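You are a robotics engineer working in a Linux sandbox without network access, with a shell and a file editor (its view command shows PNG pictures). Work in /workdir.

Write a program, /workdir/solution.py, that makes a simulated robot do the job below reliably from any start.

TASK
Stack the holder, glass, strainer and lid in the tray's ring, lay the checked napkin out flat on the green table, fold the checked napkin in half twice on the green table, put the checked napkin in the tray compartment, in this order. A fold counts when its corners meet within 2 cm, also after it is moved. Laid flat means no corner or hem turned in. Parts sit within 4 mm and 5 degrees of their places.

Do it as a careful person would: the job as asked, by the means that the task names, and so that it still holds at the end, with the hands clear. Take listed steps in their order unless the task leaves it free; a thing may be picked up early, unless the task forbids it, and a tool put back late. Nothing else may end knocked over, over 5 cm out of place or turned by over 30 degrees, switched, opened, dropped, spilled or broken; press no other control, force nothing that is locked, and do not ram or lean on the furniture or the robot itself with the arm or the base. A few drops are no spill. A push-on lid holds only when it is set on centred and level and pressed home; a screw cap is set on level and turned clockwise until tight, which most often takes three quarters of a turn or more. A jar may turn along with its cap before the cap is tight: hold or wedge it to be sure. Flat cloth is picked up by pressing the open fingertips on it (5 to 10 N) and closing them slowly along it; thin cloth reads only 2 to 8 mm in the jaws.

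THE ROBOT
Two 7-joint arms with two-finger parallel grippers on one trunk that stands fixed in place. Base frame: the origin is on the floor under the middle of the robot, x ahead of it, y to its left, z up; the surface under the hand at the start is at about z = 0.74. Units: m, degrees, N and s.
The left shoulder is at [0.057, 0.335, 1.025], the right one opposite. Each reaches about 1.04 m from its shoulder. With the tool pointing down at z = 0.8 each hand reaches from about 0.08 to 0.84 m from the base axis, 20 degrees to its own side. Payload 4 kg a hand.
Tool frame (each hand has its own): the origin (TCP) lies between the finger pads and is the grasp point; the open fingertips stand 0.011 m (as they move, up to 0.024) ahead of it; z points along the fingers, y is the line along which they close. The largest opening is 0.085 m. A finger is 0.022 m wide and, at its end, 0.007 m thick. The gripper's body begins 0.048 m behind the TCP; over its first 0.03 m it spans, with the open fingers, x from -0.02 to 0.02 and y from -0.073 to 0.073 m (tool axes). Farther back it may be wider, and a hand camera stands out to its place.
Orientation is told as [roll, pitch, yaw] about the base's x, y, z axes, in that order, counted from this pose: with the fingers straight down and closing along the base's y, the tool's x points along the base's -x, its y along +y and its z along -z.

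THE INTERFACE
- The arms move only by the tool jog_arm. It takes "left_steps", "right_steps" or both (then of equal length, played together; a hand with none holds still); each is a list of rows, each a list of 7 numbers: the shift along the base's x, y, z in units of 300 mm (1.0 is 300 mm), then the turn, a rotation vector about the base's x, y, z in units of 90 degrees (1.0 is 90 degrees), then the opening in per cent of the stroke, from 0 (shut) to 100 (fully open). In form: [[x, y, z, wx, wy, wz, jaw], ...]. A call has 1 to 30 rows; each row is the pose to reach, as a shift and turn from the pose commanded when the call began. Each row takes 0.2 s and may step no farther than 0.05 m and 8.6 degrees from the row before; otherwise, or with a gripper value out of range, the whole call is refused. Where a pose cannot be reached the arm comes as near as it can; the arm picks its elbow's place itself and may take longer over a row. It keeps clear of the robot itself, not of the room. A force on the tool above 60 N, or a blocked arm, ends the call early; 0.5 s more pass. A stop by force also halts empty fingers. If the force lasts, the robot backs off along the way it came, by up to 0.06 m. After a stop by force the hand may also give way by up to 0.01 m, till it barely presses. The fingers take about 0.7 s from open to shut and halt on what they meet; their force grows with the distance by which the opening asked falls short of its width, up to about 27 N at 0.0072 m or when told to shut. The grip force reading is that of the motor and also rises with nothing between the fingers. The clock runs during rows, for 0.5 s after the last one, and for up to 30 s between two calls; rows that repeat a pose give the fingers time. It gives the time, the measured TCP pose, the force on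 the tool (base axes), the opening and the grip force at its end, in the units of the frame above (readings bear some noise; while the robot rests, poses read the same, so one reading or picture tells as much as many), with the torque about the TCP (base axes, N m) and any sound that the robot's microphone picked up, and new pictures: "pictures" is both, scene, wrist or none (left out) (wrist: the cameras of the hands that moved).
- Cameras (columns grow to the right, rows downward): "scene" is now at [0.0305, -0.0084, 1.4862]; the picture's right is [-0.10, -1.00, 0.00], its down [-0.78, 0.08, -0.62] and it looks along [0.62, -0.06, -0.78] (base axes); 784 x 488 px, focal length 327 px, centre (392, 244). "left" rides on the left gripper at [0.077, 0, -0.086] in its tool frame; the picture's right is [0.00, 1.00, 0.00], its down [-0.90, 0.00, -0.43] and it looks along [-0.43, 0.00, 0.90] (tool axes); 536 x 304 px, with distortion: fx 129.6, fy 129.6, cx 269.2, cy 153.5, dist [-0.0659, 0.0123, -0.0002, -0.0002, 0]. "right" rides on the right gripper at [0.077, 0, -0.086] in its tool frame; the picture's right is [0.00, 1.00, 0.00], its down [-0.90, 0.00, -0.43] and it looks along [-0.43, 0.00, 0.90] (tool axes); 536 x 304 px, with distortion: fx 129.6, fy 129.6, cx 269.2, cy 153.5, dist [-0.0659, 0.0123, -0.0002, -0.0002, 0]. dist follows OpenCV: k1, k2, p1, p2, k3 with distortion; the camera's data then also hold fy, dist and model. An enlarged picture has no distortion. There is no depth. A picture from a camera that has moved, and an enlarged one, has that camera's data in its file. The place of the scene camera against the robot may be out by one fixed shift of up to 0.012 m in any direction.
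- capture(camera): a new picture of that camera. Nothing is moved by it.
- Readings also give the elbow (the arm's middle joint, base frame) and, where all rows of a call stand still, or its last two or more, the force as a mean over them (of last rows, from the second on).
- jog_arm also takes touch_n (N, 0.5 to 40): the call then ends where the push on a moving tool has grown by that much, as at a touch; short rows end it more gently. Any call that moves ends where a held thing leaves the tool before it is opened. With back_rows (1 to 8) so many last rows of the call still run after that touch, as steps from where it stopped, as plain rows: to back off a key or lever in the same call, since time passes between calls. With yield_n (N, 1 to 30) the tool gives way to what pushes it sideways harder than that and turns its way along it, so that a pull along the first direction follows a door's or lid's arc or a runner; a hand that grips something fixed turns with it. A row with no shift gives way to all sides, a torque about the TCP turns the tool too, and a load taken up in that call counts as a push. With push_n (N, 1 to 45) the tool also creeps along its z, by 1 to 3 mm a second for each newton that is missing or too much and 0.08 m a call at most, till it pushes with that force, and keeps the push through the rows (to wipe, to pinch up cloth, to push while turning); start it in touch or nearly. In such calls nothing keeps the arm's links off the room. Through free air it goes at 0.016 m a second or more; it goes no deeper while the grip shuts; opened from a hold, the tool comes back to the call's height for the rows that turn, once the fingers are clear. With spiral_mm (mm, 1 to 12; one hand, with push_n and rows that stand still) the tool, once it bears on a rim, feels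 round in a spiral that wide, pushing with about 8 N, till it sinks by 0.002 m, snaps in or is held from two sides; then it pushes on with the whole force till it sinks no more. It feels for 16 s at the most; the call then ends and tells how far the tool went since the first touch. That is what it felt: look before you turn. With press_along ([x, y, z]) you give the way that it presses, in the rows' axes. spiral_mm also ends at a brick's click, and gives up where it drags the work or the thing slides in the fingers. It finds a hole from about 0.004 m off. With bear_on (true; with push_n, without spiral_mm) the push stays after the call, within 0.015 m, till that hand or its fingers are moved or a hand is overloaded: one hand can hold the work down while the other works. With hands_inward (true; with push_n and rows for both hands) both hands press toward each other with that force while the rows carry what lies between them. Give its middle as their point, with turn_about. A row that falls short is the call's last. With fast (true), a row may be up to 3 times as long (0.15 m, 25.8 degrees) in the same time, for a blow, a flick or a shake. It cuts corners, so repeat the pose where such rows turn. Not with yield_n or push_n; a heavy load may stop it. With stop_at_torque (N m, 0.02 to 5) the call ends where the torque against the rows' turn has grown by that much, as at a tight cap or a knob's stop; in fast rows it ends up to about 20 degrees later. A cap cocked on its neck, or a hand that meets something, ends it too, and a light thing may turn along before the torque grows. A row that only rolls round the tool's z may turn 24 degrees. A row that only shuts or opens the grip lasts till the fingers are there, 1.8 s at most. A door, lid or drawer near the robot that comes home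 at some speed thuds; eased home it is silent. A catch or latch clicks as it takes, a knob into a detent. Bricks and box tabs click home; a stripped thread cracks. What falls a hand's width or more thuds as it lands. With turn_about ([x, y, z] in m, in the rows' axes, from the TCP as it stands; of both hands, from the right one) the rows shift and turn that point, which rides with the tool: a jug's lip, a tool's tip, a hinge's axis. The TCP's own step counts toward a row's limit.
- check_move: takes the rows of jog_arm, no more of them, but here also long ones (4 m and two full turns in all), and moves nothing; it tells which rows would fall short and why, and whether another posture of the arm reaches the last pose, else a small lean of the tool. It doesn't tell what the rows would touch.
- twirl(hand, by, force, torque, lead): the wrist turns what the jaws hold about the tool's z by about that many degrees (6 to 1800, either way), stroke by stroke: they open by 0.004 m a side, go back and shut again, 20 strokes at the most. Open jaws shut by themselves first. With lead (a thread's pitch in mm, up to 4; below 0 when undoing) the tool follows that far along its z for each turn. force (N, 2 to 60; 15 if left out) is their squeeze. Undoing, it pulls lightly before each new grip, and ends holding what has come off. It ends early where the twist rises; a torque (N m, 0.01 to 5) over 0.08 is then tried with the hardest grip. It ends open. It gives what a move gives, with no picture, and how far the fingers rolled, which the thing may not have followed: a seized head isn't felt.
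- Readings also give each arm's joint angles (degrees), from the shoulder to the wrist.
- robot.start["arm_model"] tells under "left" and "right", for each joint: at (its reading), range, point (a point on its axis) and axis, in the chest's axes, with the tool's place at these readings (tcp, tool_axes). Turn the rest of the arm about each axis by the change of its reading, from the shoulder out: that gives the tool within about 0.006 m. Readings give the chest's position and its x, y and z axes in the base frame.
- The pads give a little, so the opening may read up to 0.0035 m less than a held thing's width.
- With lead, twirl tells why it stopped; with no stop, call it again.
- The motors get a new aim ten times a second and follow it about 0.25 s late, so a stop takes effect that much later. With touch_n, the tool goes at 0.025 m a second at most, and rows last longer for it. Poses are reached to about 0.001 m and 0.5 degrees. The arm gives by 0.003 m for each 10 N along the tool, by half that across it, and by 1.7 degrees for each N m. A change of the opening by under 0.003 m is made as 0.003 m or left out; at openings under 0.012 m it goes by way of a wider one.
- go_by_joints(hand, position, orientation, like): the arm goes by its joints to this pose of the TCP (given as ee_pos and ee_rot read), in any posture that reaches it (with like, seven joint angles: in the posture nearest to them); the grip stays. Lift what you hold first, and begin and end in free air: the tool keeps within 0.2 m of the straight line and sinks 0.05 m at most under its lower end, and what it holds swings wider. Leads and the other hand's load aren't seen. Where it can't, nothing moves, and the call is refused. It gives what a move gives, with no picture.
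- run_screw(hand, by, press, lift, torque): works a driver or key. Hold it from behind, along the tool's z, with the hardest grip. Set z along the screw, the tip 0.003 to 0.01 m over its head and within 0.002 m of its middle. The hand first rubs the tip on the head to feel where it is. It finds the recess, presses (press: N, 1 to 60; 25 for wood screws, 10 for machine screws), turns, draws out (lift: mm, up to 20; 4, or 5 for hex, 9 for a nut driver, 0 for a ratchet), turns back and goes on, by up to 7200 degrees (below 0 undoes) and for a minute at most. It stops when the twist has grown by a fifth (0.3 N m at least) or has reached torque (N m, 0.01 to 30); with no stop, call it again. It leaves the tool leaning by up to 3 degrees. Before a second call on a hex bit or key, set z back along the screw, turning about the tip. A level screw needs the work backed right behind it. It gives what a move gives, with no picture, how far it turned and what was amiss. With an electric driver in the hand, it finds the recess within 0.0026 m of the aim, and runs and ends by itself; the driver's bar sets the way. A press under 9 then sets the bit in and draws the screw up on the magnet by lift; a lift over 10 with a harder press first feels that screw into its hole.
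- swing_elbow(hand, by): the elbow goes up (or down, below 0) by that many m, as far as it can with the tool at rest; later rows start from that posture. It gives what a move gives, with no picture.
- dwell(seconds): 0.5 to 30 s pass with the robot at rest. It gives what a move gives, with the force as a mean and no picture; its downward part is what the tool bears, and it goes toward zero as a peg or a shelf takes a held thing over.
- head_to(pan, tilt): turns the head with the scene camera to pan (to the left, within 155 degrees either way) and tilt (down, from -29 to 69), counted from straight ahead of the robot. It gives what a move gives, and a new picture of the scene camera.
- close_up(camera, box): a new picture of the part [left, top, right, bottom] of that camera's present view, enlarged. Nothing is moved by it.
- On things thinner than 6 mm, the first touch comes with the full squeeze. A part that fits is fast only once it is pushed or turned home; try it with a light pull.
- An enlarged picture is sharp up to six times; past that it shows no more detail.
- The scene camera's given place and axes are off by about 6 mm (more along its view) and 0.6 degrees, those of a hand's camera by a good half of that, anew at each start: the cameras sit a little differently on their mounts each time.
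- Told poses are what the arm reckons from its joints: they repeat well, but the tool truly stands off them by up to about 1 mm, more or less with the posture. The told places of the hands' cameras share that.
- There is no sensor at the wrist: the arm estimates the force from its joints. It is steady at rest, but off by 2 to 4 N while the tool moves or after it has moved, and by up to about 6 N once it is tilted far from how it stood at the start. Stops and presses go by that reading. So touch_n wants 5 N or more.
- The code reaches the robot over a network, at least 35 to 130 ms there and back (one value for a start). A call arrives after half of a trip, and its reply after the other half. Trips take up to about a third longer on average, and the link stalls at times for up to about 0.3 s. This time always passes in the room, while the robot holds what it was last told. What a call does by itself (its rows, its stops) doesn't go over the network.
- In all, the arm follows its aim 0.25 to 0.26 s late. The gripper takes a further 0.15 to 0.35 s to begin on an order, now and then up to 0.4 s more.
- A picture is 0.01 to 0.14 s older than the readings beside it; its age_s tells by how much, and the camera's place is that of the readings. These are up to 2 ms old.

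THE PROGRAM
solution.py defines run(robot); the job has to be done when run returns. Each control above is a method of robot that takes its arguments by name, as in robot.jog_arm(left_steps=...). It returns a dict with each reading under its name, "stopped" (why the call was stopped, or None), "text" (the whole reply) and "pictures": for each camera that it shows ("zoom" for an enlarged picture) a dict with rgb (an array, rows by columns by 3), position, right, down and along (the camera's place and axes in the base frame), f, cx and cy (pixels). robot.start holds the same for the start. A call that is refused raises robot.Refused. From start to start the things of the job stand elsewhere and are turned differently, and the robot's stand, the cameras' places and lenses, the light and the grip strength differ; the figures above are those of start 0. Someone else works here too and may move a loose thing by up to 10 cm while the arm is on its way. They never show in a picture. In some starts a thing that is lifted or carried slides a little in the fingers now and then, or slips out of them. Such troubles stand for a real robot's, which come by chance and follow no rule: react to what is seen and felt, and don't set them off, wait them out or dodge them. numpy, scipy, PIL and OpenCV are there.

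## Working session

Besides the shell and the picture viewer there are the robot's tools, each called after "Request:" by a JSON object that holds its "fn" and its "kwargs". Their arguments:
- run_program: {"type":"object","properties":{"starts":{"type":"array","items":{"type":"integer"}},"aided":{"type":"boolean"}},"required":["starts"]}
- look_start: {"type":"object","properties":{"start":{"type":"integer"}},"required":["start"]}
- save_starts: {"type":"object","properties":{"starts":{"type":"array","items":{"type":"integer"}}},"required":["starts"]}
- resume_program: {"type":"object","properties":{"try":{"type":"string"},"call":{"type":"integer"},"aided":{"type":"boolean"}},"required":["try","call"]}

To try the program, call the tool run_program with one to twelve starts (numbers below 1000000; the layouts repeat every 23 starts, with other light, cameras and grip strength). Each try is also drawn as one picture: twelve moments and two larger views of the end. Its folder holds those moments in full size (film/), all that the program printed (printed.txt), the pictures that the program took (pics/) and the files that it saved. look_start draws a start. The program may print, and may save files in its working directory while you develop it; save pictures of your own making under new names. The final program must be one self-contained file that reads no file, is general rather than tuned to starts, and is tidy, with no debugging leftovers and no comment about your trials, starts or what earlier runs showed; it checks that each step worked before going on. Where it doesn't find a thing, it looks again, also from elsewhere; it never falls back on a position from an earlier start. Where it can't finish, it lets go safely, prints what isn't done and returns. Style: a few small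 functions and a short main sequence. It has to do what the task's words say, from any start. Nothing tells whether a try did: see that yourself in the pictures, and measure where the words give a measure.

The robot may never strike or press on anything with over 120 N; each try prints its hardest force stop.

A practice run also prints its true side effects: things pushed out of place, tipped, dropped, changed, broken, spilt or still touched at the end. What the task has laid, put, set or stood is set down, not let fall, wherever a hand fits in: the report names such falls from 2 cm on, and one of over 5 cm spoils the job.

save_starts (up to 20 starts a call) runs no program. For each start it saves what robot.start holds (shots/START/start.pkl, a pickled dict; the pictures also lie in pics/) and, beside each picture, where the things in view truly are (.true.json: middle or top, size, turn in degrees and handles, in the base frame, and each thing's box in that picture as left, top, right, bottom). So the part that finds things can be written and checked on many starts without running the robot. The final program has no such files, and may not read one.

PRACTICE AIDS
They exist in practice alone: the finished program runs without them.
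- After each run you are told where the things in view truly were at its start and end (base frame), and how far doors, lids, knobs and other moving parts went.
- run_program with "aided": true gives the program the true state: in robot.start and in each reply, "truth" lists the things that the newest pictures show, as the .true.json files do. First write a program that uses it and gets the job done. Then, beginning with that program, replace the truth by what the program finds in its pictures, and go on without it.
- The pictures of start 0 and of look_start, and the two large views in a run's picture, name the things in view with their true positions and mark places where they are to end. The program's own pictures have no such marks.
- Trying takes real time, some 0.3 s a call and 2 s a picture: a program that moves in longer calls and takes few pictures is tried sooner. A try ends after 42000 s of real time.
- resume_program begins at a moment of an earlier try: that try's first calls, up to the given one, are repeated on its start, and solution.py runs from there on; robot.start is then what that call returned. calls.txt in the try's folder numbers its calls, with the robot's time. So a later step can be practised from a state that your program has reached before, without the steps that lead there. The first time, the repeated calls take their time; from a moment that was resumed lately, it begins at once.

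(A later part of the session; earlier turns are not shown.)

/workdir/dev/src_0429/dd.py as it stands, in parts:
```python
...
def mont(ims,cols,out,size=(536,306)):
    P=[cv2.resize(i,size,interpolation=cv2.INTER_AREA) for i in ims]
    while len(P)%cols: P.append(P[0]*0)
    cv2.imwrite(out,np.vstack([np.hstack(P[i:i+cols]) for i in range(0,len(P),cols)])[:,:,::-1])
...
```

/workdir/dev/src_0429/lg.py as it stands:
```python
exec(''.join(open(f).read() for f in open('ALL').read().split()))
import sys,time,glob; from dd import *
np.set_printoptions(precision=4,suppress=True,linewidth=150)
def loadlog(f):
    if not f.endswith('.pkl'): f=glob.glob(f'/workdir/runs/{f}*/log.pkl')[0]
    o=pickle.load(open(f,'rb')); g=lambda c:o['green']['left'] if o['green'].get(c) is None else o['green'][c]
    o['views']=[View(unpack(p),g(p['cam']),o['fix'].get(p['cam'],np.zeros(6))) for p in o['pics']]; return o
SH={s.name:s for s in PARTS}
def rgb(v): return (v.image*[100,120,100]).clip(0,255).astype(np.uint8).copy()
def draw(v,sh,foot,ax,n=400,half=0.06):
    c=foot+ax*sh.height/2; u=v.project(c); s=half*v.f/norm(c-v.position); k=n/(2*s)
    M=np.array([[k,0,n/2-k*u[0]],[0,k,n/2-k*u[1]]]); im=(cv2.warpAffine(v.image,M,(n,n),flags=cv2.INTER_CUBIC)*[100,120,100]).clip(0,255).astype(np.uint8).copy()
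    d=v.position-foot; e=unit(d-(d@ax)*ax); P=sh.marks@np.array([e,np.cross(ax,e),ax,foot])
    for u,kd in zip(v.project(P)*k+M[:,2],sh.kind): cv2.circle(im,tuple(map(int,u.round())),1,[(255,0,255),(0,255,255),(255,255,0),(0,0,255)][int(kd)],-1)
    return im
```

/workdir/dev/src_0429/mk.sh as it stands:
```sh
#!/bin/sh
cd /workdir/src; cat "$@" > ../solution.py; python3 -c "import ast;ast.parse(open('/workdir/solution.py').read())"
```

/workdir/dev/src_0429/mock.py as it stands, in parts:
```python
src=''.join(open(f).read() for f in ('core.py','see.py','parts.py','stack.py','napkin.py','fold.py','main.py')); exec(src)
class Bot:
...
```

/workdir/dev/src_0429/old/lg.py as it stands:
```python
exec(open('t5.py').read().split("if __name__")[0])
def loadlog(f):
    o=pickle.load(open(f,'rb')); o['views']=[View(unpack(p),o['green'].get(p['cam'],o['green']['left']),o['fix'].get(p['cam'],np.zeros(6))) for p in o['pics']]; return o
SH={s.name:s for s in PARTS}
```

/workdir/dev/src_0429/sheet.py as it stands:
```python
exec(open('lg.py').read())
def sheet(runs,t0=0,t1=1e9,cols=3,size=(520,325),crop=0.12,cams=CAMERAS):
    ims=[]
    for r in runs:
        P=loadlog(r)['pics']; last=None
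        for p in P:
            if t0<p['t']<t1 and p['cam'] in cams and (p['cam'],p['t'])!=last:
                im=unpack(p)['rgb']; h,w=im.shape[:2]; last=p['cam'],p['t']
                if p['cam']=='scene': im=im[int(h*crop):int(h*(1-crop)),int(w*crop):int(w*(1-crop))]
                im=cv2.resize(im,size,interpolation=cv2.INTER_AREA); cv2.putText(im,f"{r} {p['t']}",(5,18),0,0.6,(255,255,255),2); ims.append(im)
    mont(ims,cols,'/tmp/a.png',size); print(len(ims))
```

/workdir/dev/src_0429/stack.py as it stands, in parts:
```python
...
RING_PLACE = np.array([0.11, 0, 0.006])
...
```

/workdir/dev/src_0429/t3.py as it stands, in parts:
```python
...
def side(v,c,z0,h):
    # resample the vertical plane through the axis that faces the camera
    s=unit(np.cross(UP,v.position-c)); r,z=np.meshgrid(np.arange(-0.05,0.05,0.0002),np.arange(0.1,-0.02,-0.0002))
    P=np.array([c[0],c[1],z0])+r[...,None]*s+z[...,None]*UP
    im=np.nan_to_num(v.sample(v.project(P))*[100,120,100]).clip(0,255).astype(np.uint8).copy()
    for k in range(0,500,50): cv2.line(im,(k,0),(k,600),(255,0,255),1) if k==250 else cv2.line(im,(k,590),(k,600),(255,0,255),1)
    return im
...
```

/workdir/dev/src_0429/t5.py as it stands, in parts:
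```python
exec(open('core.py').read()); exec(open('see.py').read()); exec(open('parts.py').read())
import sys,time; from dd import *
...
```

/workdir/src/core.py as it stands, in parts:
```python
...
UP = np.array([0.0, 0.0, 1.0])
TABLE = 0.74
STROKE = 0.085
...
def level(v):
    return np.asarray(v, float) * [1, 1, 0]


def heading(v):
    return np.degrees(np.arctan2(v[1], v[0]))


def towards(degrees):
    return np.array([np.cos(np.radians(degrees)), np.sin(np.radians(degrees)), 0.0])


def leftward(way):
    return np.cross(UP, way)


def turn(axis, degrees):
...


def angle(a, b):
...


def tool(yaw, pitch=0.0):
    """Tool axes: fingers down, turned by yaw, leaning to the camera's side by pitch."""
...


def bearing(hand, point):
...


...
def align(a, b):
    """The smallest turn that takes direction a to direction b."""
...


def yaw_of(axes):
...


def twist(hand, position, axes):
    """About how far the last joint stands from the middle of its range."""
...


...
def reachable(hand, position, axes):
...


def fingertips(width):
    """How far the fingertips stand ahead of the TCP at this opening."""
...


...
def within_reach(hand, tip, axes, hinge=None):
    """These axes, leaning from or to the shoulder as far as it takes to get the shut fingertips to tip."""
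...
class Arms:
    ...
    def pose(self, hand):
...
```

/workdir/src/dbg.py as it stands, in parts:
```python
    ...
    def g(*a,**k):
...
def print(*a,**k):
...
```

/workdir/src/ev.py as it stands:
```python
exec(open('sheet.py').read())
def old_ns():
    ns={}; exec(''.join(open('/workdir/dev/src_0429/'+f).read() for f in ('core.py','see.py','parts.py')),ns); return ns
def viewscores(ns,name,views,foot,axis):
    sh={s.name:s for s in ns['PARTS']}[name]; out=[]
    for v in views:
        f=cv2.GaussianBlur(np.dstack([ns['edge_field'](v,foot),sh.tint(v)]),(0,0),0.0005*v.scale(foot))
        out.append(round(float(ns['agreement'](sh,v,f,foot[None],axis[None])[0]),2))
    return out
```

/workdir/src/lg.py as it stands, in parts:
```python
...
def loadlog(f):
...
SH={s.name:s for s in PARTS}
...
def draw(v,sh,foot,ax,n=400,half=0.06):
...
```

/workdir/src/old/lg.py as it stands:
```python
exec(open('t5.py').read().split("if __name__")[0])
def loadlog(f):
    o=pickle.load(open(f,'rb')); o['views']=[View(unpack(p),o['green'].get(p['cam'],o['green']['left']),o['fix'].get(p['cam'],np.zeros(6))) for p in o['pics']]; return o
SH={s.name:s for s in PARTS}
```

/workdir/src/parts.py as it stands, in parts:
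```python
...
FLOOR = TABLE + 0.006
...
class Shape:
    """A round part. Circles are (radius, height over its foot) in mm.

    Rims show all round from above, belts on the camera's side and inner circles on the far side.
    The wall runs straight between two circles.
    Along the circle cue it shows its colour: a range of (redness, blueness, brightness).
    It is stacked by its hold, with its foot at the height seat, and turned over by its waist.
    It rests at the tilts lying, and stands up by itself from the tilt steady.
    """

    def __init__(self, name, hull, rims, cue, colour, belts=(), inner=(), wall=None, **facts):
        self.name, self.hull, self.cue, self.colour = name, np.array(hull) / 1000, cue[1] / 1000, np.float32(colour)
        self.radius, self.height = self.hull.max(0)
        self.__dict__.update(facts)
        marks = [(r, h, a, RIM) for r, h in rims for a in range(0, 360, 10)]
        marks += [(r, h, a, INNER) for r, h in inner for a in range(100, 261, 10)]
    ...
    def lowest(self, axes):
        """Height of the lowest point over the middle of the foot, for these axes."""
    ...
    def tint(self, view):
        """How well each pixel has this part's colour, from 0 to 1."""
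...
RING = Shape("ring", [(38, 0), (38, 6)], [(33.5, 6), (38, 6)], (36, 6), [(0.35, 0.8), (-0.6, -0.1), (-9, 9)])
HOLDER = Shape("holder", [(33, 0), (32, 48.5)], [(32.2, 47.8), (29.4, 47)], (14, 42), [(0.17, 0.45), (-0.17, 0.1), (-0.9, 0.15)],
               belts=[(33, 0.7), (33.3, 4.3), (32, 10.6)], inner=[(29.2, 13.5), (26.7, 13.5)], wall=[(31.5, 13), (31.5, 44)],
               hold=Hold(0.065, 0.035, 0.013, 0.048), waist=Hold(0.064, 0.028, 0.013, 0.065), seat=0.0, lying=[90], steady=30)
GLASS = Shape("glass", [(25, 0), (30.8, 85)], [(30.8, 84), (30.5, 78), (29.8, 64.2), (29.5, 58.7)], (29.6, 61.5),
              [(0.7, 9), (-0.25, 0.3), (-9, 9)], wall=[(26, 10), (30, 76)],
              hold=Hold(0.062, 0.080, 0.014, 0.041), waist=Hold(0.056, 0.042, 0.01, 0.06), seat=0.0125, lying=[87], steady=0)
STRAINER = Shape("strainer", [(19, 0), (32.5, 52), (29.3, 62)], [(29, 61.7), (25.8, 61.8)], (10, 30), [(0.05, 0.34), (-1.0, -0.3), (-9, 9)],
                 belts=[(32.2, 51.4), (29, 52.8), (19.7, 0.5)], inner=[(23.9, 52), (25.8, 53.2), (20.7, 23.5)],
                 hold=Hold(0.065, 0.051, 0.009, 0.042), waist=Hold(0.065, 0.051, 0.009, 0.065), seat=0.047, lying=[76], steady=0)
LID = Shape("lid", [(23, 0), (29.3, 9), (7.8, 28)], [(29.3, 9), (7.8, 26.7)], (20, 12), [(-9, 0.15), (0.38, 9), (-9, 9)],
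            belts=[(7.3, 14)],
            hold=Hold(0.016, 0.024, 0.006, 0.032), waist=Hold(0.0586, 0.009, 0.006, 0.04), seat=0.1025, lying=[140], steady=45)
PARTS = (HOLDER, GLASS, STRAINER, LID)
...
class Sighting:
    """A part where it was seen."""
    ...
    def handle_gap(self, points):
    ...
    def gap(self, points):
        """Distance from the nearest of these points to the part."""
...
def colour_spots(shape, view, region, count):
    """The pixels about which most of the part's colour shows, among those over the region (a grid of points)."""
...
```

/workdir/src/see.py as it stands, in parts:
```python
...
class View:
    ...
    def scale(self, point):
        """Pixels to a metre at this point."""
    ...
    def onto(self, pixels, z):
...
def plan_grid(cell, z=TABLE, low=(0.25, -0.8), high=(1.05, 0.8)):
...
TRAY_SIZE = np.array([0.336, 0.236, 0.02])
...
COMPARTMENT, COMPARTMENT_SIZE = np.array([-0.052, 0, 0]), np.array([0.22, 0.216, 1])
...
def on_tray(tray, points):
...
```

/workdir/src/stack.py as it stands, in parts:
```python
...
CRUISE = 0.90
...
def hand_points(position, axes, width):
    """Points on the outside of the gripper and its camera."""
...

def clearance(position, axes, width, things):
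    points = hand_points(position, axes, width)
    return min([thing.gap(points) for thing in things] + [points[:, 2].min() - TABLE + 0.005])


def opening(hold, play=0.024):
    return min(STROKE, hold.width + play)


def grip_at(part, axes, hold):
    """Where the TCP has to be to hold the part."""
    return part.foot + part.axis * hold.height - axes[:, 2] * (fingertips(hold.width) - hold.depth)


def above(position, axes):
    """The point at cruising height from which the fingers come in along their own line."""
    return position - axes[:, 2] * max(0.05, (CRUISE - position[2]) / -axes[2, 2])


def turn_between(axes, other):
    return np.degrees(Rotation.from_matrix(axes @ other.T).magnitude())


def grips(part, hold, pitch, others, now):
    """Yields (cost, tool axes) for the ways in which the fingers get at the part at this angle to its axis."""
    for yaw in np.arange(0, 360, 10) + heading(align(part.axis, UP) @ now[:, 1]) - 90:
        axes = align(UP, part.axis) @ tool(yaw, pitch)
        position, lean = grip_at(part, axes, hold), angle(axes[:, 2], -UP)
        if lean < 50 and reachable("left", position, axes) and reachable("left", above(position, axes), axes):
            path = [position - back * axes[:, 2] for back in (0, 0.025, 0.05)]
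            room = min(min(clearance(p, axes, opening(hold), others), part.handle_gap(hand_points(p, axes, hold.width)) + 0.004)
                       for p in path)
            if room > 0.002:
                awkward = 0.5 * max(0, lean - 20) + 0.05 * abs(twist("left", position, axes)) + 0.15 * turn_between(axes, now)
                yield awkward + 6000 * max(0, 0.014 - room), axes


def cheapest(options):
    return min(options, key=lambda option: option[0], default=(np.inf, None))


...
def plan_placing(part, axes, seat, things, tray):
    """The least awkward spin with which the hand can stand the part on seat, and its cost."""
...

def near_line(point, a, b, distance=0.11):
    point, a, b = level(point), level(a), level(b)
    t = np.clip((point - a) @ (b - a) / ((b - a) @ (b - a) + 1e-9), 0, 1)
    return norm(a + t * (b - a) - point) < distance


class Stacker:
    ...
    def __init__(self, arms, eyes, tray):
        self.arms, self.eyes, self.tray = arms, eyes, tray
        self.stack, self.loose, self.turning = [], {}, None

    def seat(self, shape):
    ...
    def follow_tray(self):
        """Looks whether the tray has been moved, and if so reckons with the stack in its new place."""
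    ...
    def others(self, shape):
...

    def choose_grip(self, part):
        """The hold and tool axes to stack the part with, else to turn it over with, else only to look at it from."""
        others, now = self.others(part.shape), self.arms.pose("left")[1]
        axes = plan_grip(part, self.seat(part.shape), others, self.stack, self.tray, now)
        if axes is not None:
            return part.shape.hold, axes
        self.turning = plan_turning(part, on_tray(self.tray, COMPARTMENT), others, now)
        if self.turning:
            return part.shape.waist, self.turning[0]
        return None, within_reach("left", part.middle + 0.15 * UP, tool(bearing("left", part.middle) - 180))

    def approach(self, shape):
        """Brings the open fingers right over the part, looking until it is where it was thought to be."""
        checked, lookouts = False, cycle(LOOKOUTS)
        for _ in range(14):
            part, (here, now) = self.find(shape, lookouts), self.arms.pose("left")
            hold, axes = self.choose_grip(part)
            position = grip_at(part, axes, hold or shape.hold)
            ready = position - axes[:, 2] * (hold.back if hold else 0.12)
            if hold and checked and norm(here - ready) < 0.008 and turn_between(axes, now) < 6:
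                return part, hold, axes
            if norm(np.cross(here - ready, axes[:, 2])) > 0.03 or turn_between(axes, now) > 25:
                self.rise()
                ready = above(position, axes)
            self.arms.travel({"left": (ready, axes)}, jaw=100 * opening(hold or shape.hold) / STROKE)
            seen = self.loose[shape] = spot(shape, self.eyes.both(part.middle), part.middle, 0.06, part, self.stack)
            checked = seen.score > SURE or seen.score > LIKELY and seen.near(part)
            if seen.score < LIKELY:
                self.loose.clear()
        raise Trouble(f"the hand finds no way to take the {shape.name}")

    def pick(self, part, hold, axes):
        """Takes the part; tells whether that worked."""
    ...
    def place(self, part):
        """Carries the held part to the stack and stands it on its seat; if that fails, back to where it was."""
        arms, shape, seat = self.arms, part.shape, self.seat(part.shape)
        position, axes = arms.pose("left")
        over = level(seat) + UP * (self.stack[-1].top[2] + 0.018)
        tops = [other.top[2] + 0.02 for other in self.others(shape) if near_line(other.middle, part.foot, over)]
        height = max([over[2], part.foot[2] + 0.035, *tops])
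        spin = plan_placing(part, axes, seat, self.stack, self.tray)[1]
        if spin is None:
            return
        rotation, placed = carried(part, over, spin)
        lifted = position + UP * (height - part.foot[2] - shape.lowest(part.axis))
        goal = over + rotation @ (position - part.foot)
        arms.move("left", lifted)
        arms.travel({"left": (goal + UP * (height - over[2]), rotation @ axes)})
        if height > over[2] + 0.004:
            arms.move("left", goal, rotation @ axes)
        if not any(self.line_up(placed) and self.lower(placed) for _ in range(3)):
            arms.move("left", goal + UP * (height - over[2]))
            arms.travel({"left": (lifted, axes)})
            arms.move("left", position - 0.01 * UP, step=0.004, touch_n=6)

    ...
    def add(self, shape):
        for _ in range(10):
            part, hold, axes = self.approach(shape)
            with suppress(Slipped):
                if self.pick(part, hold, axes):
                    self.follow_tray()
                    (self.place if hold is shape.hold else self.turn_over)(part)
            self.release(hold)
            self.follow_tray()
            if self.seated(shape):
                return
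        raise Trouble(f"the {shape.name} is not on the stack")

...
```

```bash
cd /workdir/src; python3 - <<'EOF'
s=open('parts.py').read()
s=s.replace("lying=[140], steady=45","lying=[140], steady=62")
open('parts.py','w').write(s)
s=open('stack.py').read()
a=s.index('def clearance'); b=s.index('def near_line')
s=s[:a]+'''def clearance(position, axes, width, things):
    points = hand_points(position, axes, width)
    return min([thing.gap(points) for thing in things] + [points[:, 2].min() - TABLE + 0.005])


def wall_gap(tray, points):
    """Distance from the nearest of these points to the tray's walls."""
    local = (points - on_tray(tray, np.zeros(3))) @ turn(UP, tray[2])
    walls = [np.abs((np.abs(local - middle) - size / 2)[:, :2].max(1)) for middle, size in
             ((0, TRAY_SIZE - 0.007), (COMPARTMENT, COMPARTMENT_SIZE + 0.007))]
    return np.maximum(np.minimum(*walls) - 0.008, local[:, 2] - TRAY_SIZE[2]).min()


def opening(hold, play=0.024):
    return min(STROKE, hold.width + play)


def grip_at(part, axes, hold):
    """Where the TCP has to be to hold the part."""
    return part.foot + part.axis * hold.height - axes[:, 2] * (fingertips(hold.width) - hold.depth)


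def above(position, axes):
    """The point at cruising height from which the fingers come in along their own line."""
    return position - axes[:, 2] * max(0.05, (CRUISE - position[2]) / -axes[2, 2])


def turn_between(axes, other):
    return np.degrees(Rotation.from_matrix(axes @ other.T).magnitude())


def cheapest(options):
    return min(options, key=lambda option: option[0], default=(np.inf, None))


def carried(part, foot, spin):
    """The turn that stands the part upright and then spins it, and the part standing on foot after that."""
    rotation = turn(UP, spin) @ align(part.axis, UP)
    return rotation, Sighting(part.shape, foot, UP, handle=None if part.handle is None else rotation @ part.handle)


def laid_down(shape, place, tilt, way):
    """The part on the tray's floor at place, its top leaning this way by tilt."""
    axis = turn(leftward(way), tilt) @ UP
    return Sighting(shape, level(place - axis * shape.height / 2) + UP * (FLOOR - shape.lowest(axis)), axis)


class Planner:
    """Chooses how the left hand takes a part and puts it down: clear of the others, and unlike the grips that missed."""

    def __init__(self, tray, stack, others, missed):
        self.tray, self.stack, self.others, self.missed = tray, stack, others, missed

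    def grips(self, part, hold, pitch, now):
        """Yields (cost, tool axes) for the ways in which the fingers get at the part at this angle to its axis."""
        for yaw in np.arange(0, 360, 10) + heading(align(part.axis, UP) @ now[:, 1]) - 90:
            axes = align(UP, part.axis) @ tool(yaw, pitch)
            position, lean = grip_at(part, axes, hold), angle(axes[:, 2], -UP)
            if lean < 50 and reachable("left", position, axes) and reachable("left", above(position, axes), axes):
                path = [position - back * axes[:, 2] for back in (0, 0.025, 0.05)]
                room = min(min(clearance(p, axes, opening(hold), self.others),
                               part.handle_gap(hand_points(p, axes, hold.width)) + 0.004) for p in path)
                cost = 0.5 * max(0, lean - 20) + 0.05 * abs(twist("left", position, axes)) + 0.15 * turn_between(axes, now)
                cost += 9000 * max(0, 0.005 - wall_gap(self.tray, hand_points(position, axes, opening(hold))))
                cost += 150 * sum(turn_between(axes, other) < 16 for other in self.missed)
                if room > 0.002:
                    yield cost + 6000 * max(0, 0.014 - room), axes

    def placing(self, part, axes, seat):
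        """The least awkward spin with which the hand can stand the part on seat, and its cost."""
        best, hold = (np.inf, None), part.shape.hold
        for spin in np.arange(0, 360, 10) + bearing("left", seat) - 180 - yaw_of(align(part.axis, UP) @ axes):
            rotation, placed = carried(part, seat, spin)
            position, there = grip_at(placed, rotation @ axes, hold), rotation @ axes
            cost = 0.3 * abs(twist("left", position, there))
            if placed.handle is not None:
                outward = placed.handle @ towards(self.tray[2])
                cost += 200 * max(0, outward - 0.8, -0.4 - outward)
            if cost < best[0] and reachable("left", position + 0.06 * UP, there):
                room = clearance(position, there, hold.width + 0.012, self.stack)
                best = cheapest([best, (cost + 6000 * max(0, 0.008 - room), spin)])
        return best

    def stacking(self, part, seat, now):
        """Tool axes with which the part can be both taken and stacked, and their cost."""
        options = [(cost + abs(pitch), axes) for pitch in (15, 20, 25, 30, 40, 50, 55, -15, -30, -45, -55)
                   for cost, axes in self.grips(part, part.shape.hold, pitch, now)]
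        best = np.inf, None
        for cost, axes in sorted(options, key=lambda option: option[0]):
            if cost < best[0]:
                best = cheapest([best, (cost + self.placing(part, axes, seat)[0], axes)])
        return best

    def turning(self, part, now):
        """How to take a part that lies badly and lay it better in the empty compartment.

        Gives the cost, and the tool axes for taking it, those for laying it, and the part as laid.
        """
        shape, place, options = part.shape, on_tray(self.tray, COMPARTMENT), []
        tilts = [tilt for tilt in (shape.steady, *shape.lying, 108) if tilt < min(110, max(91, angle(part.axis, UP) - 30))]
        for pitch in range(-180, 180, 15):
            cost, axes = cheapest((cost + 60 * abs(axes[2, 1]), axes) for cost, axes in self.grips(part, shape.waist, pitch, now))
            for tilt, aside in product(tilts if axes is not None else (), (-110, 110)):
                laid = laid_down(shape, place, tilt, towards(bearing("left", place) + aside))
                options += [(cost + more + tilt + 60 * abs(there[2, 1]), (axes, there, laid))
                            for more, there in self.grips(laid, shape.waist, pitch, axes)
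                            if part.handle is None or (there @ axes.T @ part.handle)[2] > -0.3]
        return cheapest(options)


'''+s[b:]
a=s.index('    def choose_grip'); b=s.index('    def approach')
s=s[:a]+'''    def planner(self, shape):
        return Planner(self.tray, self.stack, self.others(shape), self.missed)

    def choose_grip(self, part):
        """The hold and tool axes to stack the part with, else to turn it over with, else only to look at it from."""
        planner, now = self.planner(part.shape), self.arms.pose("left")[1]
        cost, axes = planner.stacking(part, self.seat(part.shape), now)
        if cost > 200:
            detour, self.turning = planner.turning(part, now)
            if detour < cost:
                return part.shape.waist, self.turning[0]
        if axes is not None:
            return part.shape.hold, axes
        return None, within_reach("left", part.middle + 0.15 * UP, tool(bearing("left", part.middle) - 180))

'''+s[b:]
s=s.replace("self.stack, self.loose, self.turning = [], {}, None","self.stack, self.loose, self.missed, self.turning = [], {}, [], None")
s=s.replace("spin = plan_placing(part, axes, seat, self.stack, self.tray)[1]","spin = self.planner(shape).placing(part, axes, seat)[1]")
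s=s.replace('''            with suppress(Slipped):
                if self.pick(part, hold, axes):
                    self.follow_tray()
''','''            self.missed.append(axes)
            with suppress(Slipped):
                if self.pick(part, hold, axes):
                    self.missed.clear()
                    self.follow_tray()
''')
open('stack.py','w').write(s)
EOF
python3 - <<'EOF'
exec(open('sheet.py').read())
for r in ('063_start115','063_start116'):
    o=loadlog(r); n=[n for n in o['notes'] if n['name']=='glass'][-1]; h=[n for n in o['notes'] if n['name']=='holder'][-1]
    part=Sighting(GLASS,n['foot'],n['axis']); hold=Sighting(HOLDER,h['foot'],UP,handle=towards(h['truth']['yaw']))
    t=o['truth0']['tea tray']['centre']; tray=np.array([t[0],t[1],0]); t0=time.time(); P=Planner(tray,[hold],[hold],[])
    c,(a,b,l)=P.turning(part,n['pose'][1]); print(c,a[:,2],a[:,1],b[:,2],b[:,1],l.foot,l.axis,time.time()-t0,wall_gap(tray,hand_points(grip_at(part,a,GLASS.waist),a,0.08)))
    t0=time.time(); print(P.stacking(l,level(h['foot'])+UP*(FLOOR+GLASS.seat),b)[0],time.time()-t0)
    for sh,tilt in ((LID,140),(STRAINER,180),(HOLDER,180),(HOLDER,90),(GLASS,180)):
        res=[]
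        for w in range(0,360,60):
            p=laid_down(sh,on_tray(tray,np.array([0.05,0.2,0])),tilt-0.01,towards(w)); c,x=P.turning(p,tool(-180)); res.append(x and (round(c),round(angle(x[2].axis,UP))))
        print(sh.name,tilt,res)
# normal costs
for r in ('063_start115','063_start116','062_start108','062_start48'):
    o=loadlog(r); t=o['truth0']['tea tray']['centre']; tray=np.array([t[0],t[1],0]); ring=on_tray(tray,RING_PLACE)
    L={n['name']:Sighting(SH[n['name']],n['foot'],n['axis'],handle=towards(n['truth']['yaw']) if n['name']=='holder' else None) for n in o['notes'][1:5]}
    st=[Sighting(RING,ring,UP)]; out=[]
    for sh in PARTS:
        p=L.pop(sh.name); seat=level(ring)+UP*(FLOOR+sh.seat); out.append(round(Planner(tray,st,st+list(L.values()),[]).stacking(p,seat,tool(-200))[0])); st=st+[Sighting(sh,seat,UP)]
    print(r,out)
EOF
```

```text
211.27200445746968 [-0.0163 -0.3546 -0.9349] [-0.1099 -0.9287  0.3542] [-0.059  -0.1994 -0.9781] [ 0.9621 -0.2726 -0.0025] [ 0.5164 -0.0458  0.7723] [0.2723 0.9608 0.0523] 0.21469378471374512 0.003719436546340455
64.06308009518582 0.07241582870483398
lid 140 [(133, 108), (136, 62), (126, 62), (115, 62), (126, 62), (148, 108)]
strainer 180 [(160, 108), (160, 108), (160, 108), (160, 108), (160, 108), (160, 108)]
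holder 180 [(151, 108), (151, 108), (151, 108), (151, 108), (151, 108), (151, 108)]
holder 90 [(97, 30), (69, 30), (68, 30), (59, 30), (68, 30), (82, 30)]
glass 180 [(151, 108), (151, 108), (151, 108), (151, 108), (151, 108), (151, 108)]
264.6957555994054 [-0.0112 -0.4352 -0.9003] [-0.2019 -0.8808  0.4283] [-0.0689 -0.2101 -0.9753] [ 0.9965  0.032  -0.0773] [0.4792 0.1526 0.7723] [-0.028   0.9982  0.0523] 0.19260072708129883 -0.0007938401643224728
64.18212130694383 0.07103466987609863
lid 140 [(136, 108), (120, 62), (116, 62), (104, 62), (115, 62), (118, 62)]
strainer 180 [(147, 108), (147, 108), (147, 108), (147, 108), (147, 108), (147, 108)]
holder 180 [(143, 90), (143, 90), (143, 90), (143, 90), (143, 90), (143, 90)]
holder 90 [(67, 30), (69, 30), (69, 30), (61, 30), (67, 30), (74, 30)]
glass 180 [(143, 87), (143, 87), (143, 87), (143, 87), (144, 87), (144, 87)]
063_start115 [34, 18, 18, 40]
063_start116 [28, 19, 19, 19]
062_start108 [42, 108, 19, 18]
062_start48 [65, 18, 18, 27]
```

```bash
cd /workdir/src; python3 - <<'EOF'
s=open('parts.py').read()
s=s.replace("lying=[90], steady=30","lying=[90], leave=[30, 90, 108]").replace("lying=[87], steady=0","lying=[87], leave=[0, 87, 108]").replace("lying=[76], steady=0","lying=[76], leave=[0, 76, 108]").replace("lying=[140], steady=62","lying=[140], leave=[62]")
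s=s.replace("It rests at the tilts lying, and stands up by itself from the tilt steady.","When it has fallen over it rests at the tilts lying; let go at the tilts leave, it comes to stand or to lie on its side.")
open('parts.py','w').write(s)
s=open('stack.py').read()
s=s.replace("[tilt for tilt in (shape.steady, *shape.lying, 108) if tilt < min(110, max(91, angle(part.axis, UP) - 30))]","[tilt for tilt in shape.leave if tilt < max(91, angle(part.axis, UP) - 30)]")
open('stack.py','w').write(s)
EOF
./mk.sh $(cat ALL) dbg.py xd.py
```

```text
(no output)
```

Request:
{"fn": "run_program", "kwargs": {"starts": [115,116], "aided": true}}

```text
start 115: the program ran to its end; ended at 324 s after 249 calls; force stops 0; side effects: none; picture: runs/064_start115/film.png
truly, at the start (base frame, m): glass holder middle [0.759, 0.194, 0.779], turned 115.0 degrees; tea glass middle [0.621, 0.229, 0.795], turned 45.0 degrees; tea strainer middle [0.531, 0.211, 0.783], turned -92.0 degrees; strainer lid middle [0.412, 0.24, 0.763], turned -164.0 degrees; checked napkin middle [0.632, -0.328, 0.751], its own corners [[0.587, -0.175, 0.741], [0.435, -0.311, 0.741], [0.694, -0.449, 0.741], [0.83, -0.337, 0.741]], 57% lying open; green table top [0.715, -0.09, 0.74], turned -90.0 degrees; tray compartment top [0.528, -0.005, 0.746], turned -90.0 degrees; narrow board middle [0.586, 0.209, 0.746], turned -92.0 degrees; tea tray middle [0.58, -0.005, 0.75], turned -90.0 degrees
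truly, at the end (base frame, m): glass holder middle [0.687, 0.008, 0.775], turned 103.0 degrees; tea glass middle [0.689, -0.005, 0.801], turned -17.0 degrees; tea strainer middle [0.507, 0.391, 0.767], turned -126.0 degrees; strainer lid middle [0.412, 0.24, 0.763], turned -164.0 degrees; checked napkin middle [0.632, -0.328, 0.751], its own corners [[0.587, -0.175, 0.741], [0.435, -0.311, 0.741], [0.694, -0.449, 0.741], [0.83, -0.337, 0.741]], 57% lying open; green table top [0.715, -0.09, 0.74], turned -90.0 degrees; tray compartment top [0.528, -0.005, 0.746], turned -90.0 degrees; tea tray middle [0.58, -0.005, 0.75], turned -90.0 degrees
truly, parts that move: shoe brush drawer slides from 0 (shut) to 192 (open) mm: 0 at the start, 0 to 0 on the way, 0 at the end
9.1 tray [ 0.5806 -0.0038 -0.0345] {'scene': [-0.1, -1.7, -6.5, 0.9, 11.6, -0.3], 'left': [-0.5, -1.4, -7.2, 1.2, 2.9, 4.2], 'right': [3.3, 1.2, 7.3, 0.2, 3.1, -0.9]} [0.58, -0.005, 0.75]
40.4 picked top left p=[0.7663, 0.1838, 0.788] r=[5.4, 6.3, 161.2] F=[0.6, 0.3, 1.5] w=0.0649 g=38.6
42.0 DROP at [0.72, 0.0713, 0.8281]
48.3 seated holder False real 186
65.9 picked top left p=[0.7403, 0.1407, 0.7951] r=[8.5, 15.6, 177.4] F=[0.3, -2.9, 0.9] w=0.0645 g=38.3
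75.5 lowered left p=[0.689, -0.0036, 0.7849] r=[-0.1, 15.1, 141.8] F=[0.6, -0.6, 0.7] w=0.0645 g=38.7
77.8 seated holder True real 294
92.0 picked top left p=[0.6207, 0.2304, 0.8356] r=[0.1, 16.1, 141.8] F=[0.9, -2.0, 0.2] w=0.0611 g=38.4
93.6 DROP at [0.6556, 0.113, 0.9178]
97.0 seated glass False real 357
112.9 MISSED WAIST left p=[0.7027, 0.1863, 0.7915] r=[0.7, 17.5, -171.1] F=[0.4, -1.2, -0.1] w=0.0588 g=39.1
116.6 seated glass False real 424
132.2 MISSED WAIST left p=[0.705, 0.1873, 0.7909] r=[0.8, 0.7, -171.2] F=[0.9, -2.1, 2.0] w=0.0588 g=38.2
135.9 seated glass False real 485
151.0 MISSED WAIST left p=[0.7036, 0.1896, 0.7904] r=[21.2, 1.2, -170.8] F=[1.4, -1.0, 1.7] w=0.0584 g=39.1
154.9 seated glass False real 548
170.4 MISSED WAIST left p=[0.7033, 0.1833, 0.7901] r=[-19.3, 14.9, -176.3] F=[1.4, -2.2, 2.7] w=0.0588 g=39.1
174.4 seated glass False real 614
195.9 picked WAIST left p=[0.7016, 0.1877, 0.7793] r=[-10.3, 30.7, -175.9] F=[2.3, -2.2, 1.6] w=0.0575 g=38.4
207.8 seated glass False real 752
242.4 picked top left p=[0.5331, 0.0335, 0.7789] r=[-13.1, -32.9, -96.5] F=[1.9, -1.4, 1.5] w=0.0605 g=37.8
244.0 DROP at [0.5668, 0.025, 0.8582]
247.8 seated glass False real 900
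263.5 picked top left p=[0.5745, 0.0454, 0.7787] r=[5.6, -48.2, -117.6] F=[1.5, -1.3, 1.2] w=0.0615 g=38.4
278.2 lowered left p=[0.6878, -0.0039, 0.8434] r=[-0.6, 39.9, 151.6] F=[2.2, -1.2, 2.2] w=0.0615 g=38.5
280.6 seated glass True real 1038
295.7 picked top left p=[0.5285, 0.2118, 0.8112] r=[1.5, 17.3, 162.5] F=[0.6, -1.4, 4.5] w=0.0628 g=38.0
295.7 DROP at [0.528, 0.2123, 0.9226]
300.1 seated strainer False real 1116
TROUBLE the strainer is not to be seen
real 1195.4624445438385

start 116: the program ran to its end; ended at 304 s after 211 calls; force stops 0; side effects: none; picture: runs/064_start116/film.png
truly, at the start (base frame, m): glass holder middle [0.712, 0.372, 0.774], turned 6.0 degrees; tea glass middle [0.578, 0.415, 0.795], turned -13.0 degrees; tea strainer middle [0.47, 0.384, 0.783], turned -90.0 degrees; strainer lid middle [0.389, 0.403, 0.766], turned 74.0 degrees; checked napkin middle [0.562, -0.107, 0.751], its own corners [[0.485, 0.031, 0.741], [0.366, -0.135, 0.741], [0.649, -0.214, 0.741], [0.757, -0.072, 0.741]], 57% lying open; green table top [0.665, 0.11, 0.74], turned -90.0 degrees; tray compartment top [0.478, 0.195, 0.746], turned -90.0 degrees; narrow board middle [0.525, 0.384, 0.746], turned -90.0 degrees; tea tray middle [0.53, 0.195, 0.75], turned -90.0 degrees
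truly, at the end (base frame, m): glass holder middle [0.649, 0.186, 0.775], turned -45.0 degrees; tea glass middle [0.482, 0.194, 0.775], turned 11.0 degrees; tea strainer middle [0.471, 0.385, 0.783], turned -92.0 degrees; strainer lid middle [0.389, 0.403, 0.766], turned 74.0 degrees; checked napkin middle [0.562, -0.107, 0.751], its own corners [[0.485, 0.031, 0.741], [0.366, -0.135, 0.741], [0.649, -0.214, 0.741], [0.757, -0.072, 0.741]], 57% lying open; green table top [0.665, 0.11, 0.74], turned -90.0 degrees; tray compartment top [0.477, 0.195, 0.746], turned -90.0 degrees; tea tray middle [0.53, 0.195, 0.75], turned -90.0 degrees; narrow board middle [0.525, 0.384, 0.746], turned -90.0 degrees
truly, parts that move: work kitchen light switch turns from 0 (shut) to 14 (open) degrees: 14 at the start, 14 to 14 on the way, 14 at the end
9.1 tray [ 0.5299  0.1951 -0.1259] {'scene': [-7.4, -6.5, -4.2, 1.8, -6.3, 13.6], 'left': [0.1, 2.9, 1.1, -0.8, -2.3, -5.1], 'right': [2.1, -4.8, 1.7, 5.0, 0.1, 0.9]} [0.53, 0.195, 0.75]
43.0 picked top left p=[0.7034, 0.3694, 0.7887] r=[-8.3, -2.4, -161.4] F=[-2.4, -0.7, 0.6] w=0.0639 g=24.9
43.0 DROP at [0.703, 0.3694, 0.8369]
47.3 seated holder False real 172
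61.2 picked top left p=[0.7032, 0.3705, 0.7889] r=[-11.1, 0.6, -152.2] F=[-1.6, 0.1, 1.0] w=0.0648 g=24.9
71.7 lowered left p=[0.637, 0.1961, 0.7853] r=[-0.3, 20.2, 156.2] F=[-3.1, -0.1, 0.9] w=0.0648 g=24.7
73.9 seated holder True real 276
90.6 picked top left p=[0.577, 0.4165, 0.8368] r=[-0.3, 16.7, 156.4] F=[-0.9, 0.9, 0.4] w=0.0615 g=24.3
92.1 DROP at [0.6382, 0.1949, 0.8986]
96.3 seated glass False real 360
115.0 picked WAIST left p=[0.6719, 0.2853, 0.794] r=[14.6, 2.4, 179.1] F=[-1.2, -0.8, 1.1] w=0.0576 g=24.8
127.5 seated glass False real 467
142.0 MISSED WAIST left p=[0.4817, 0.1979, 0.7849] r=[0.5, -12.6, -90.4] F=[-1.8, -0.4, 0.9] w=0.0588 g=24.2
145.8 seated glass False real 529
164.3 MISSED WAIST left p=[0.4803, 0.1935, 0.7839] r=[0.7, 17.9, -89.0] F=[-1.3, 0.4, 0.0] w=0.0588 g=24.8
168.5 seated glass False real 611
185.9 MISSED WAIST left p=[0.4876, 0.2236, 0.8052] r=[-25.3, -39.8, -71.3] F=[-1.0, -1.5, 1.4] w=0.0795 g=0.0
190.2 seated glass False real 687
214.4 picked WAIST left p=[0.4776, 0.1992, 0.7821] r=[-0.5, 13.1, 91.0] F=[-1.7, -0.3, 0.7] w=0.0579 g=24.8
223.4 seated glass False real 808
236.6 picked WAIST left p=[0.4771, 0.1969, 0.7825] r=[-0.5, 13.1, 91.4] F=[-0.9, 0.5, 1.4] w=0.0576 g=25.3
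245.9 seated glass False real 901
258.9 MISSED WAIST left p=[0.4814, 0.1978, 0.7816] r=[-0.4, 12.9, 91.2] F=[-1.7, -0.5, 0.8] w=0.0588 g=24.7
262.7 seated glass False real 967
279.1 MISSED WAIST left p=[0.4859, 0.1927, 0.7834] r=[-0.3, -16.6, 90.5] F=[-1.5, 0.0, 0.4] w=0.0588 g=24.9
282.9 seated glass False real 1045
299.4 MISSED WAIST left p=[0.4787, 0.1961, 0.7834] r=[9.5, -1.3, 91.2] F=[-1.3, 0.1, 1.1] w=0.0588 g=24.8
303.5 seated glass False real 1124
TROUBLE the glass is not on the stack
real 1123.9219527244568
```

```bash
cd /workdir/runs; grep -h -E "spot|DROP|measure|!" 064_start115/full.txt | cut -c1-150 | awk '$1>195'; echo; grep -h -E "spot|DROP|measure|!" 064_start116/full.txt | cut -c1-150 | awk '$1>92 && $1<230'; cd ../src; python3 - <<'EOF'
exec(open('sheet.py').read())
sheet(['064_start115'],296,400,cols=4,size=(400,250),crop=0)
EOF
```

```text
207.8 spot glass mid [ 0.5241 -0.0016  0.768 ] tilt 87.3 sc 0.18   | true ([0.524, -0.006, 0.775], 87, 154.0)
217.5 spot glass mid [ 0.532  -0.0021  0.7706] tilt 80.6 sc 0.22   | true ([0.524, -0.006, 0.775], 87, 154.0)
225.8 spot glass mid [ 0.5231 -0.0044  0.7749] tilt 88.0 sc 0.45   | true ([0.524, -0.006, 0.775], 87, 154.0)
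229.0 spot glass mid [ 0.5268 -0.0018  0.7697] tilt 82.0 sc 0.38   | true ([0.524, -0.006, 0.775], 87, 154.0)
232.2 spot glass mid [ 0.5233 -0.0044  0.7749] tilt 88.3 sc 0.39   | true ([0.524, -0.006, 0.775], 87, 154.0)
235.2 spot glass mid [ 0.5237 -0.0045  0.7748] tilt 88.5 sc 0.40   | true ([0.524, -0.006, 0.775], 87, 154.0)
244.0 DROP at [0.5668, 0.025, 0.8582]
247.8 spot glass mid [0.5593 0.0076 0.7745] tilt 87.6 sc 0.31   | true ([0.559, 0.006, 0.775], 87, 138.0)
252.8 spot glass mid [0.5587 0.0073 0.7753] tilt 88.3 sc 0.42   | true ([0.559, 0.006, 0.775], 87, 138.0)
256.4 spot glass mid [0.5587 0.0074 0.7749] tilt 88.4 sc 0.36   | true ([0.559, 0.006, 0.775], 87, 138.0)
269.6 measure glass mid [ 0.6923 -0.0055  0.8558] tilt 1.0 sc 0.28  off [ 2.4 -1.8  0.6] | true ([0.691, -0.006, 0.856], 1, -16.0)
271.3 measure glass mid [ 0.6904 -0.0033  0.8548] tilt 0.8 sc 0.29  off [ 0.5  1.3 -0.3] | true ([0.689, -0.004, 0.855], 1, -16.0)
280.6 measure glass mid [ 0.6879 -0.0051  0.8011] tilt 2.0 sc 0.38  off [-3.7 -1.6  0.1] | true ([0.689, -0.005, 0.801], 0, -17.0)
285.3 spot strainer mid [0.5308 0.2115 0.7828] tilt 0.5 sc 0.47   | true ([0.531, 0.211, 0.783], 0, -92.0)
288.7 spot strainer mid [0.5315 0.2109 0.7831] tilt 2.5 sc 0.45   | true ([0.531, 0.211, 0.783], 0, -92.0)
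295.7 DROP at [0.528, 0.2123, 0.9226]
300.1 spot strainer mid [0.5078 0.3924 0.7657] tilt 76.4 sc 0.16   | true ([0.507, 0.391, 0.767], 76, -126.0)
305.2 spot strainer mid [0.5077 0.3923 0.7653] tilt 75.8 sc 0.15   | true ([0.507, 0.391, 0.767], 76, -126.0)
308.5 spot strainer mid [ 0.6003 -0.0041  0.811 ] tilt 0.0 sc 0.00   | true ([0.507, 0.391, 0.767], 76, -126.0)
311.5 spot strainer mid [0.519  0.3853 0.7829] tilt 0.0 sc 0.08   | true ([0.507, 0.391, 0.767], 76, -126.0)
315.7 spot strainer mid [0.7603 0.1459 0.811 ] tilt 0.0 sc 0.00   | true ([0.507, 0.391, 0.767], 76, -126.0)
318.3 spot strainer mid [0.5153 0.378  0.7775] tilt 52.8 sc 0.11   | true ([0.507, 0.391, 0.767], 76, -126.0)
323.3 spot strainer mid [ 0.5803 -0.2341  0.811 ] tilt 0.0 sc 0.00   | true ([0.507, 0.391, 0.767], 76, -126.0)

92.1 DROP at [0.6382, 0.1949, 0.8986]
96.3 measure glass mid [0.6426 0.1948 0.7962] tilt 3.0 sc 0.18  off [ 5.4 -1.4 -4.7] | true ([0.673, 0.283, 0.784], 72, -67.0)
96.3 spot glass mid [0.6733 0.2834 0.7855] tilt 72.9 sc 0.34   | true ([0.673, 0.283, 0.784], 72, -67.0)
103.8 spot glass mid [0.6728 0.2828 0.7856] tilt 72.8 sc 0.45   | true ([0.673, 0.283, 0.784], 72, -67.0)
107.0 spot glass mid [0.6731 0.2828 0.7854] tilt 73.1 sc 0.45   | true ([0.673, 0.283, 0.784], 72, -67.0)
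127.5 spot glass mid [0.4812 0.1967 0.776 ] tilt 88.0 sc 0.37   | true ([0.483, 0.195, 0.775], 87, 10.0)
132.9 spot glass mid [0.4815 0.1966 0.7758] tilt 87.6 sc 0.41   | true ([0.483, 0.195, 0.775], 87, 10.0)
145.8 spot glass mid [0.4801 0.1967 0.7757] tilt 88.0 sc 0.39   | true ([0.481, 0.195, 0.775], 87, 10.0)
150.9 spot glass mid [0.4794 0.1963 0.776 ] tilt 87.7 sc 0.45   | true ([0.481, 0.195, 0.775], 87, 10.0)
155.6 spot glass mid [0.4802 0.1967 0.7744] tilt 87.1 sc 0.44   | true ([0.481, 0.195, 0.775], 87, 10.0)
168.5 spot glass mid [0.4778 0.1968 0.7748] tilt 87.5 sc 0.42   | true ([0.479, 0.195, 0.775], 87, 8.0)
174.8 spot glass mid [0.4776 0.1964 0.7762] tilt 88.3 sc 0.46   | true ([0.479, 0.195, 0.775], 87, 8.0)
179.7 spot glass mid [0.478  0.1964 0.776 ] tilt 88.6 sc 0.42   | true ([0.479, 0.195, 0.775], 87, 8.0)
190.2 spot glass mid [0.4784 0.1971 0.7743] tilt 88.6 sc 0.33   | true ([0.479, 0.195, 0.775], 87, 8.0)
201.4 spot glass mid [0.4782 0.1968 0.7738] tilt 88.2 sc 0.46   | true ([0.479, 0.195, 0.775], 87, 8.0)
205.7 spot glass mid [0.4782 0.1969 0.7739] tilt 87.9 sc 0.41   | true ([0.479, 0.195, 0.775], 87, 8.0)
223.4 spot glass mid [0.477  0.1954 0.7736] tilt 88.2 sc 0.43   | true ([0.477, 0.194, 0.775], 87, 8.0)
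227.9 spot glass mid [0.477  0.1955 0.7735] tilt 87.9 sc 0.41   | true ([0.477, 0.194, 0.775], 87, 8.0)
14
```

View /tmp/a.png

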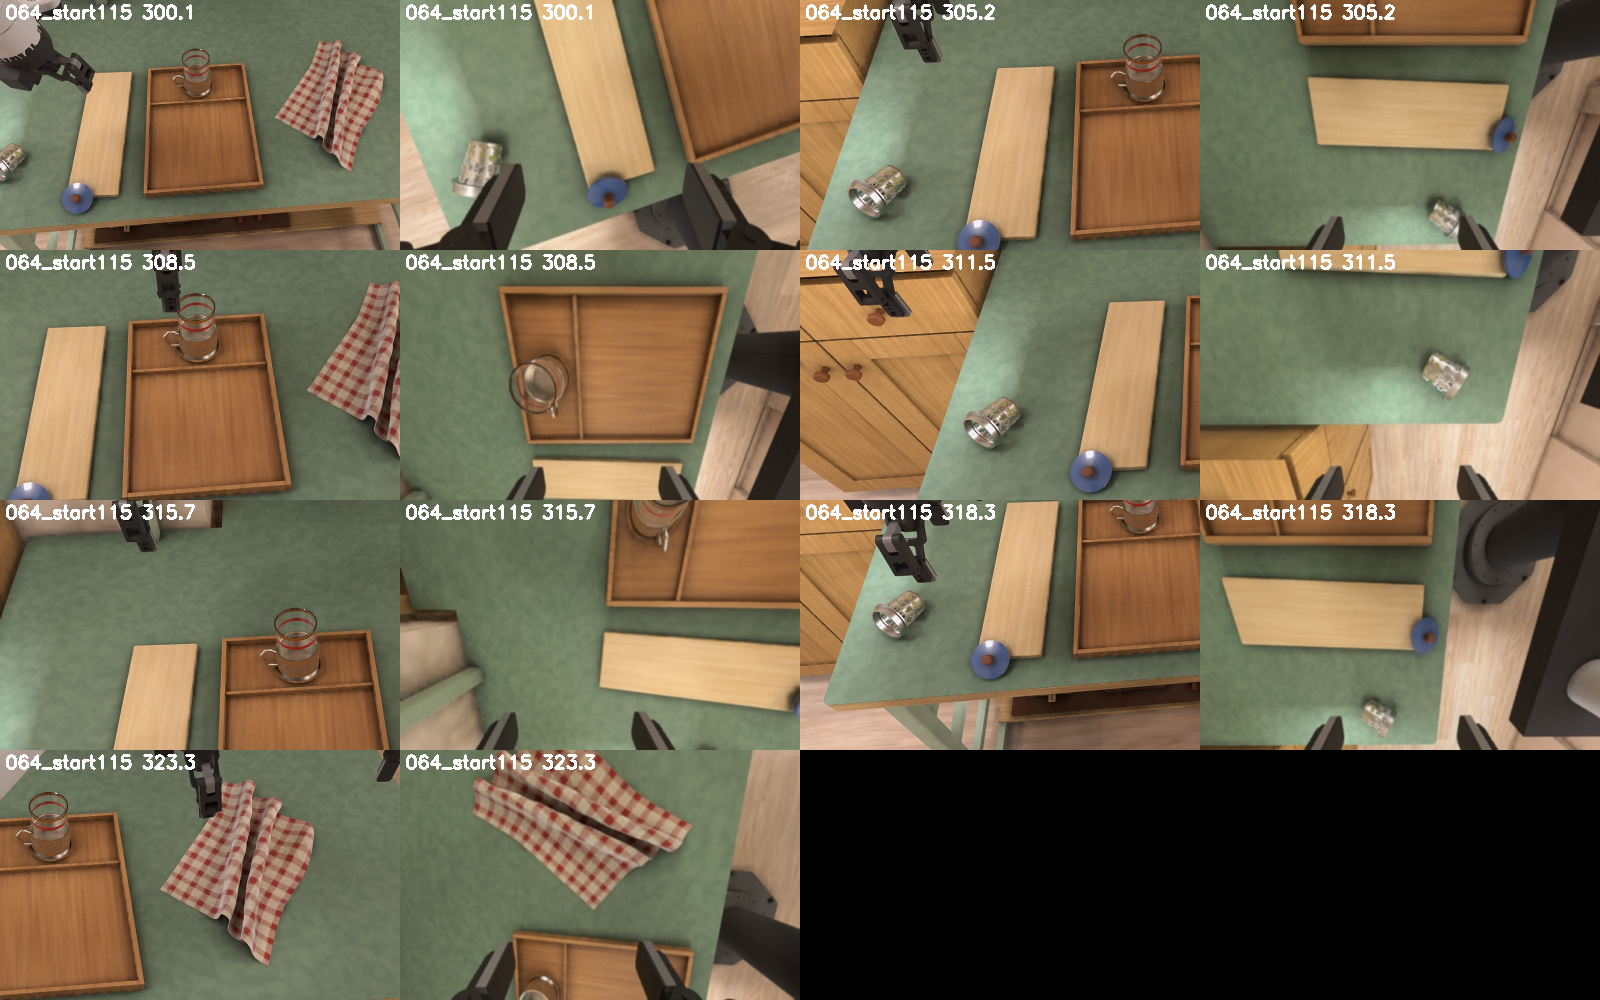

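```bash
cd /workdir/src; python3 - <<'EOF'
exec(open('ev.py').read())
o=loadlog('064_start115'); N=[n for n in o['notes'] if n['name']=='strainer'][-7:]; g=N[1]; ims=[]
for k in (0,1,3,5):
    n=N[k]; vs=o['views'][n['n']-2:n['n']]
    print(viewscores(globals(),'strainer',vs,g['foot'],g['axis']),[round(v.scale(g['foot'])) for v in vs])
    for v in vs:
        ims.append(draw(v,STRAINER,g['foot'],g['axis'],n=330))
        region=plan_grid(0.005,TABLE,g['foot'][:2]-0.25,g['foot'][:2]+0.25)
        cue=g['foot']+0.03*g['axis']; print('   spots',np.round((v.onto(colour_spots(STRAINER,v,region,3),cue[2])-cue)*1000)[:,:2].tolist())
for k in (1,3):
    n=N[k]
    for v in o['views'][n['n']-2:n['n']]:
        import copy; w=copy.copy(v); w.image=np.dstack([STRAINER.tint(v)*2,v.image[...,1],v.image[...,2]]); ims.append(draw(w,Shape('s',[(19,0),(32,62)],[],(1,1),[(0,1)]*3),g['foot'],g['axis'],n=330))
mont(ims,4,'/tmp/a.png',(330,330))
EOF
```

```text
[0.26, 0.06] [1282, 872]
   spots [[14.0, -12.0]]
   spots []
[0.24, 0.07] [1153, 621]
   spots [[14.0, -12.0]]
   spots []
[0.24, 0.01] [1126, 733]
   spots [[14.0, -12.0]]
   spots []
[0.24, 0.02] [1044, 617]
   spots [[14.0, -11.0]]
   spots []
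```

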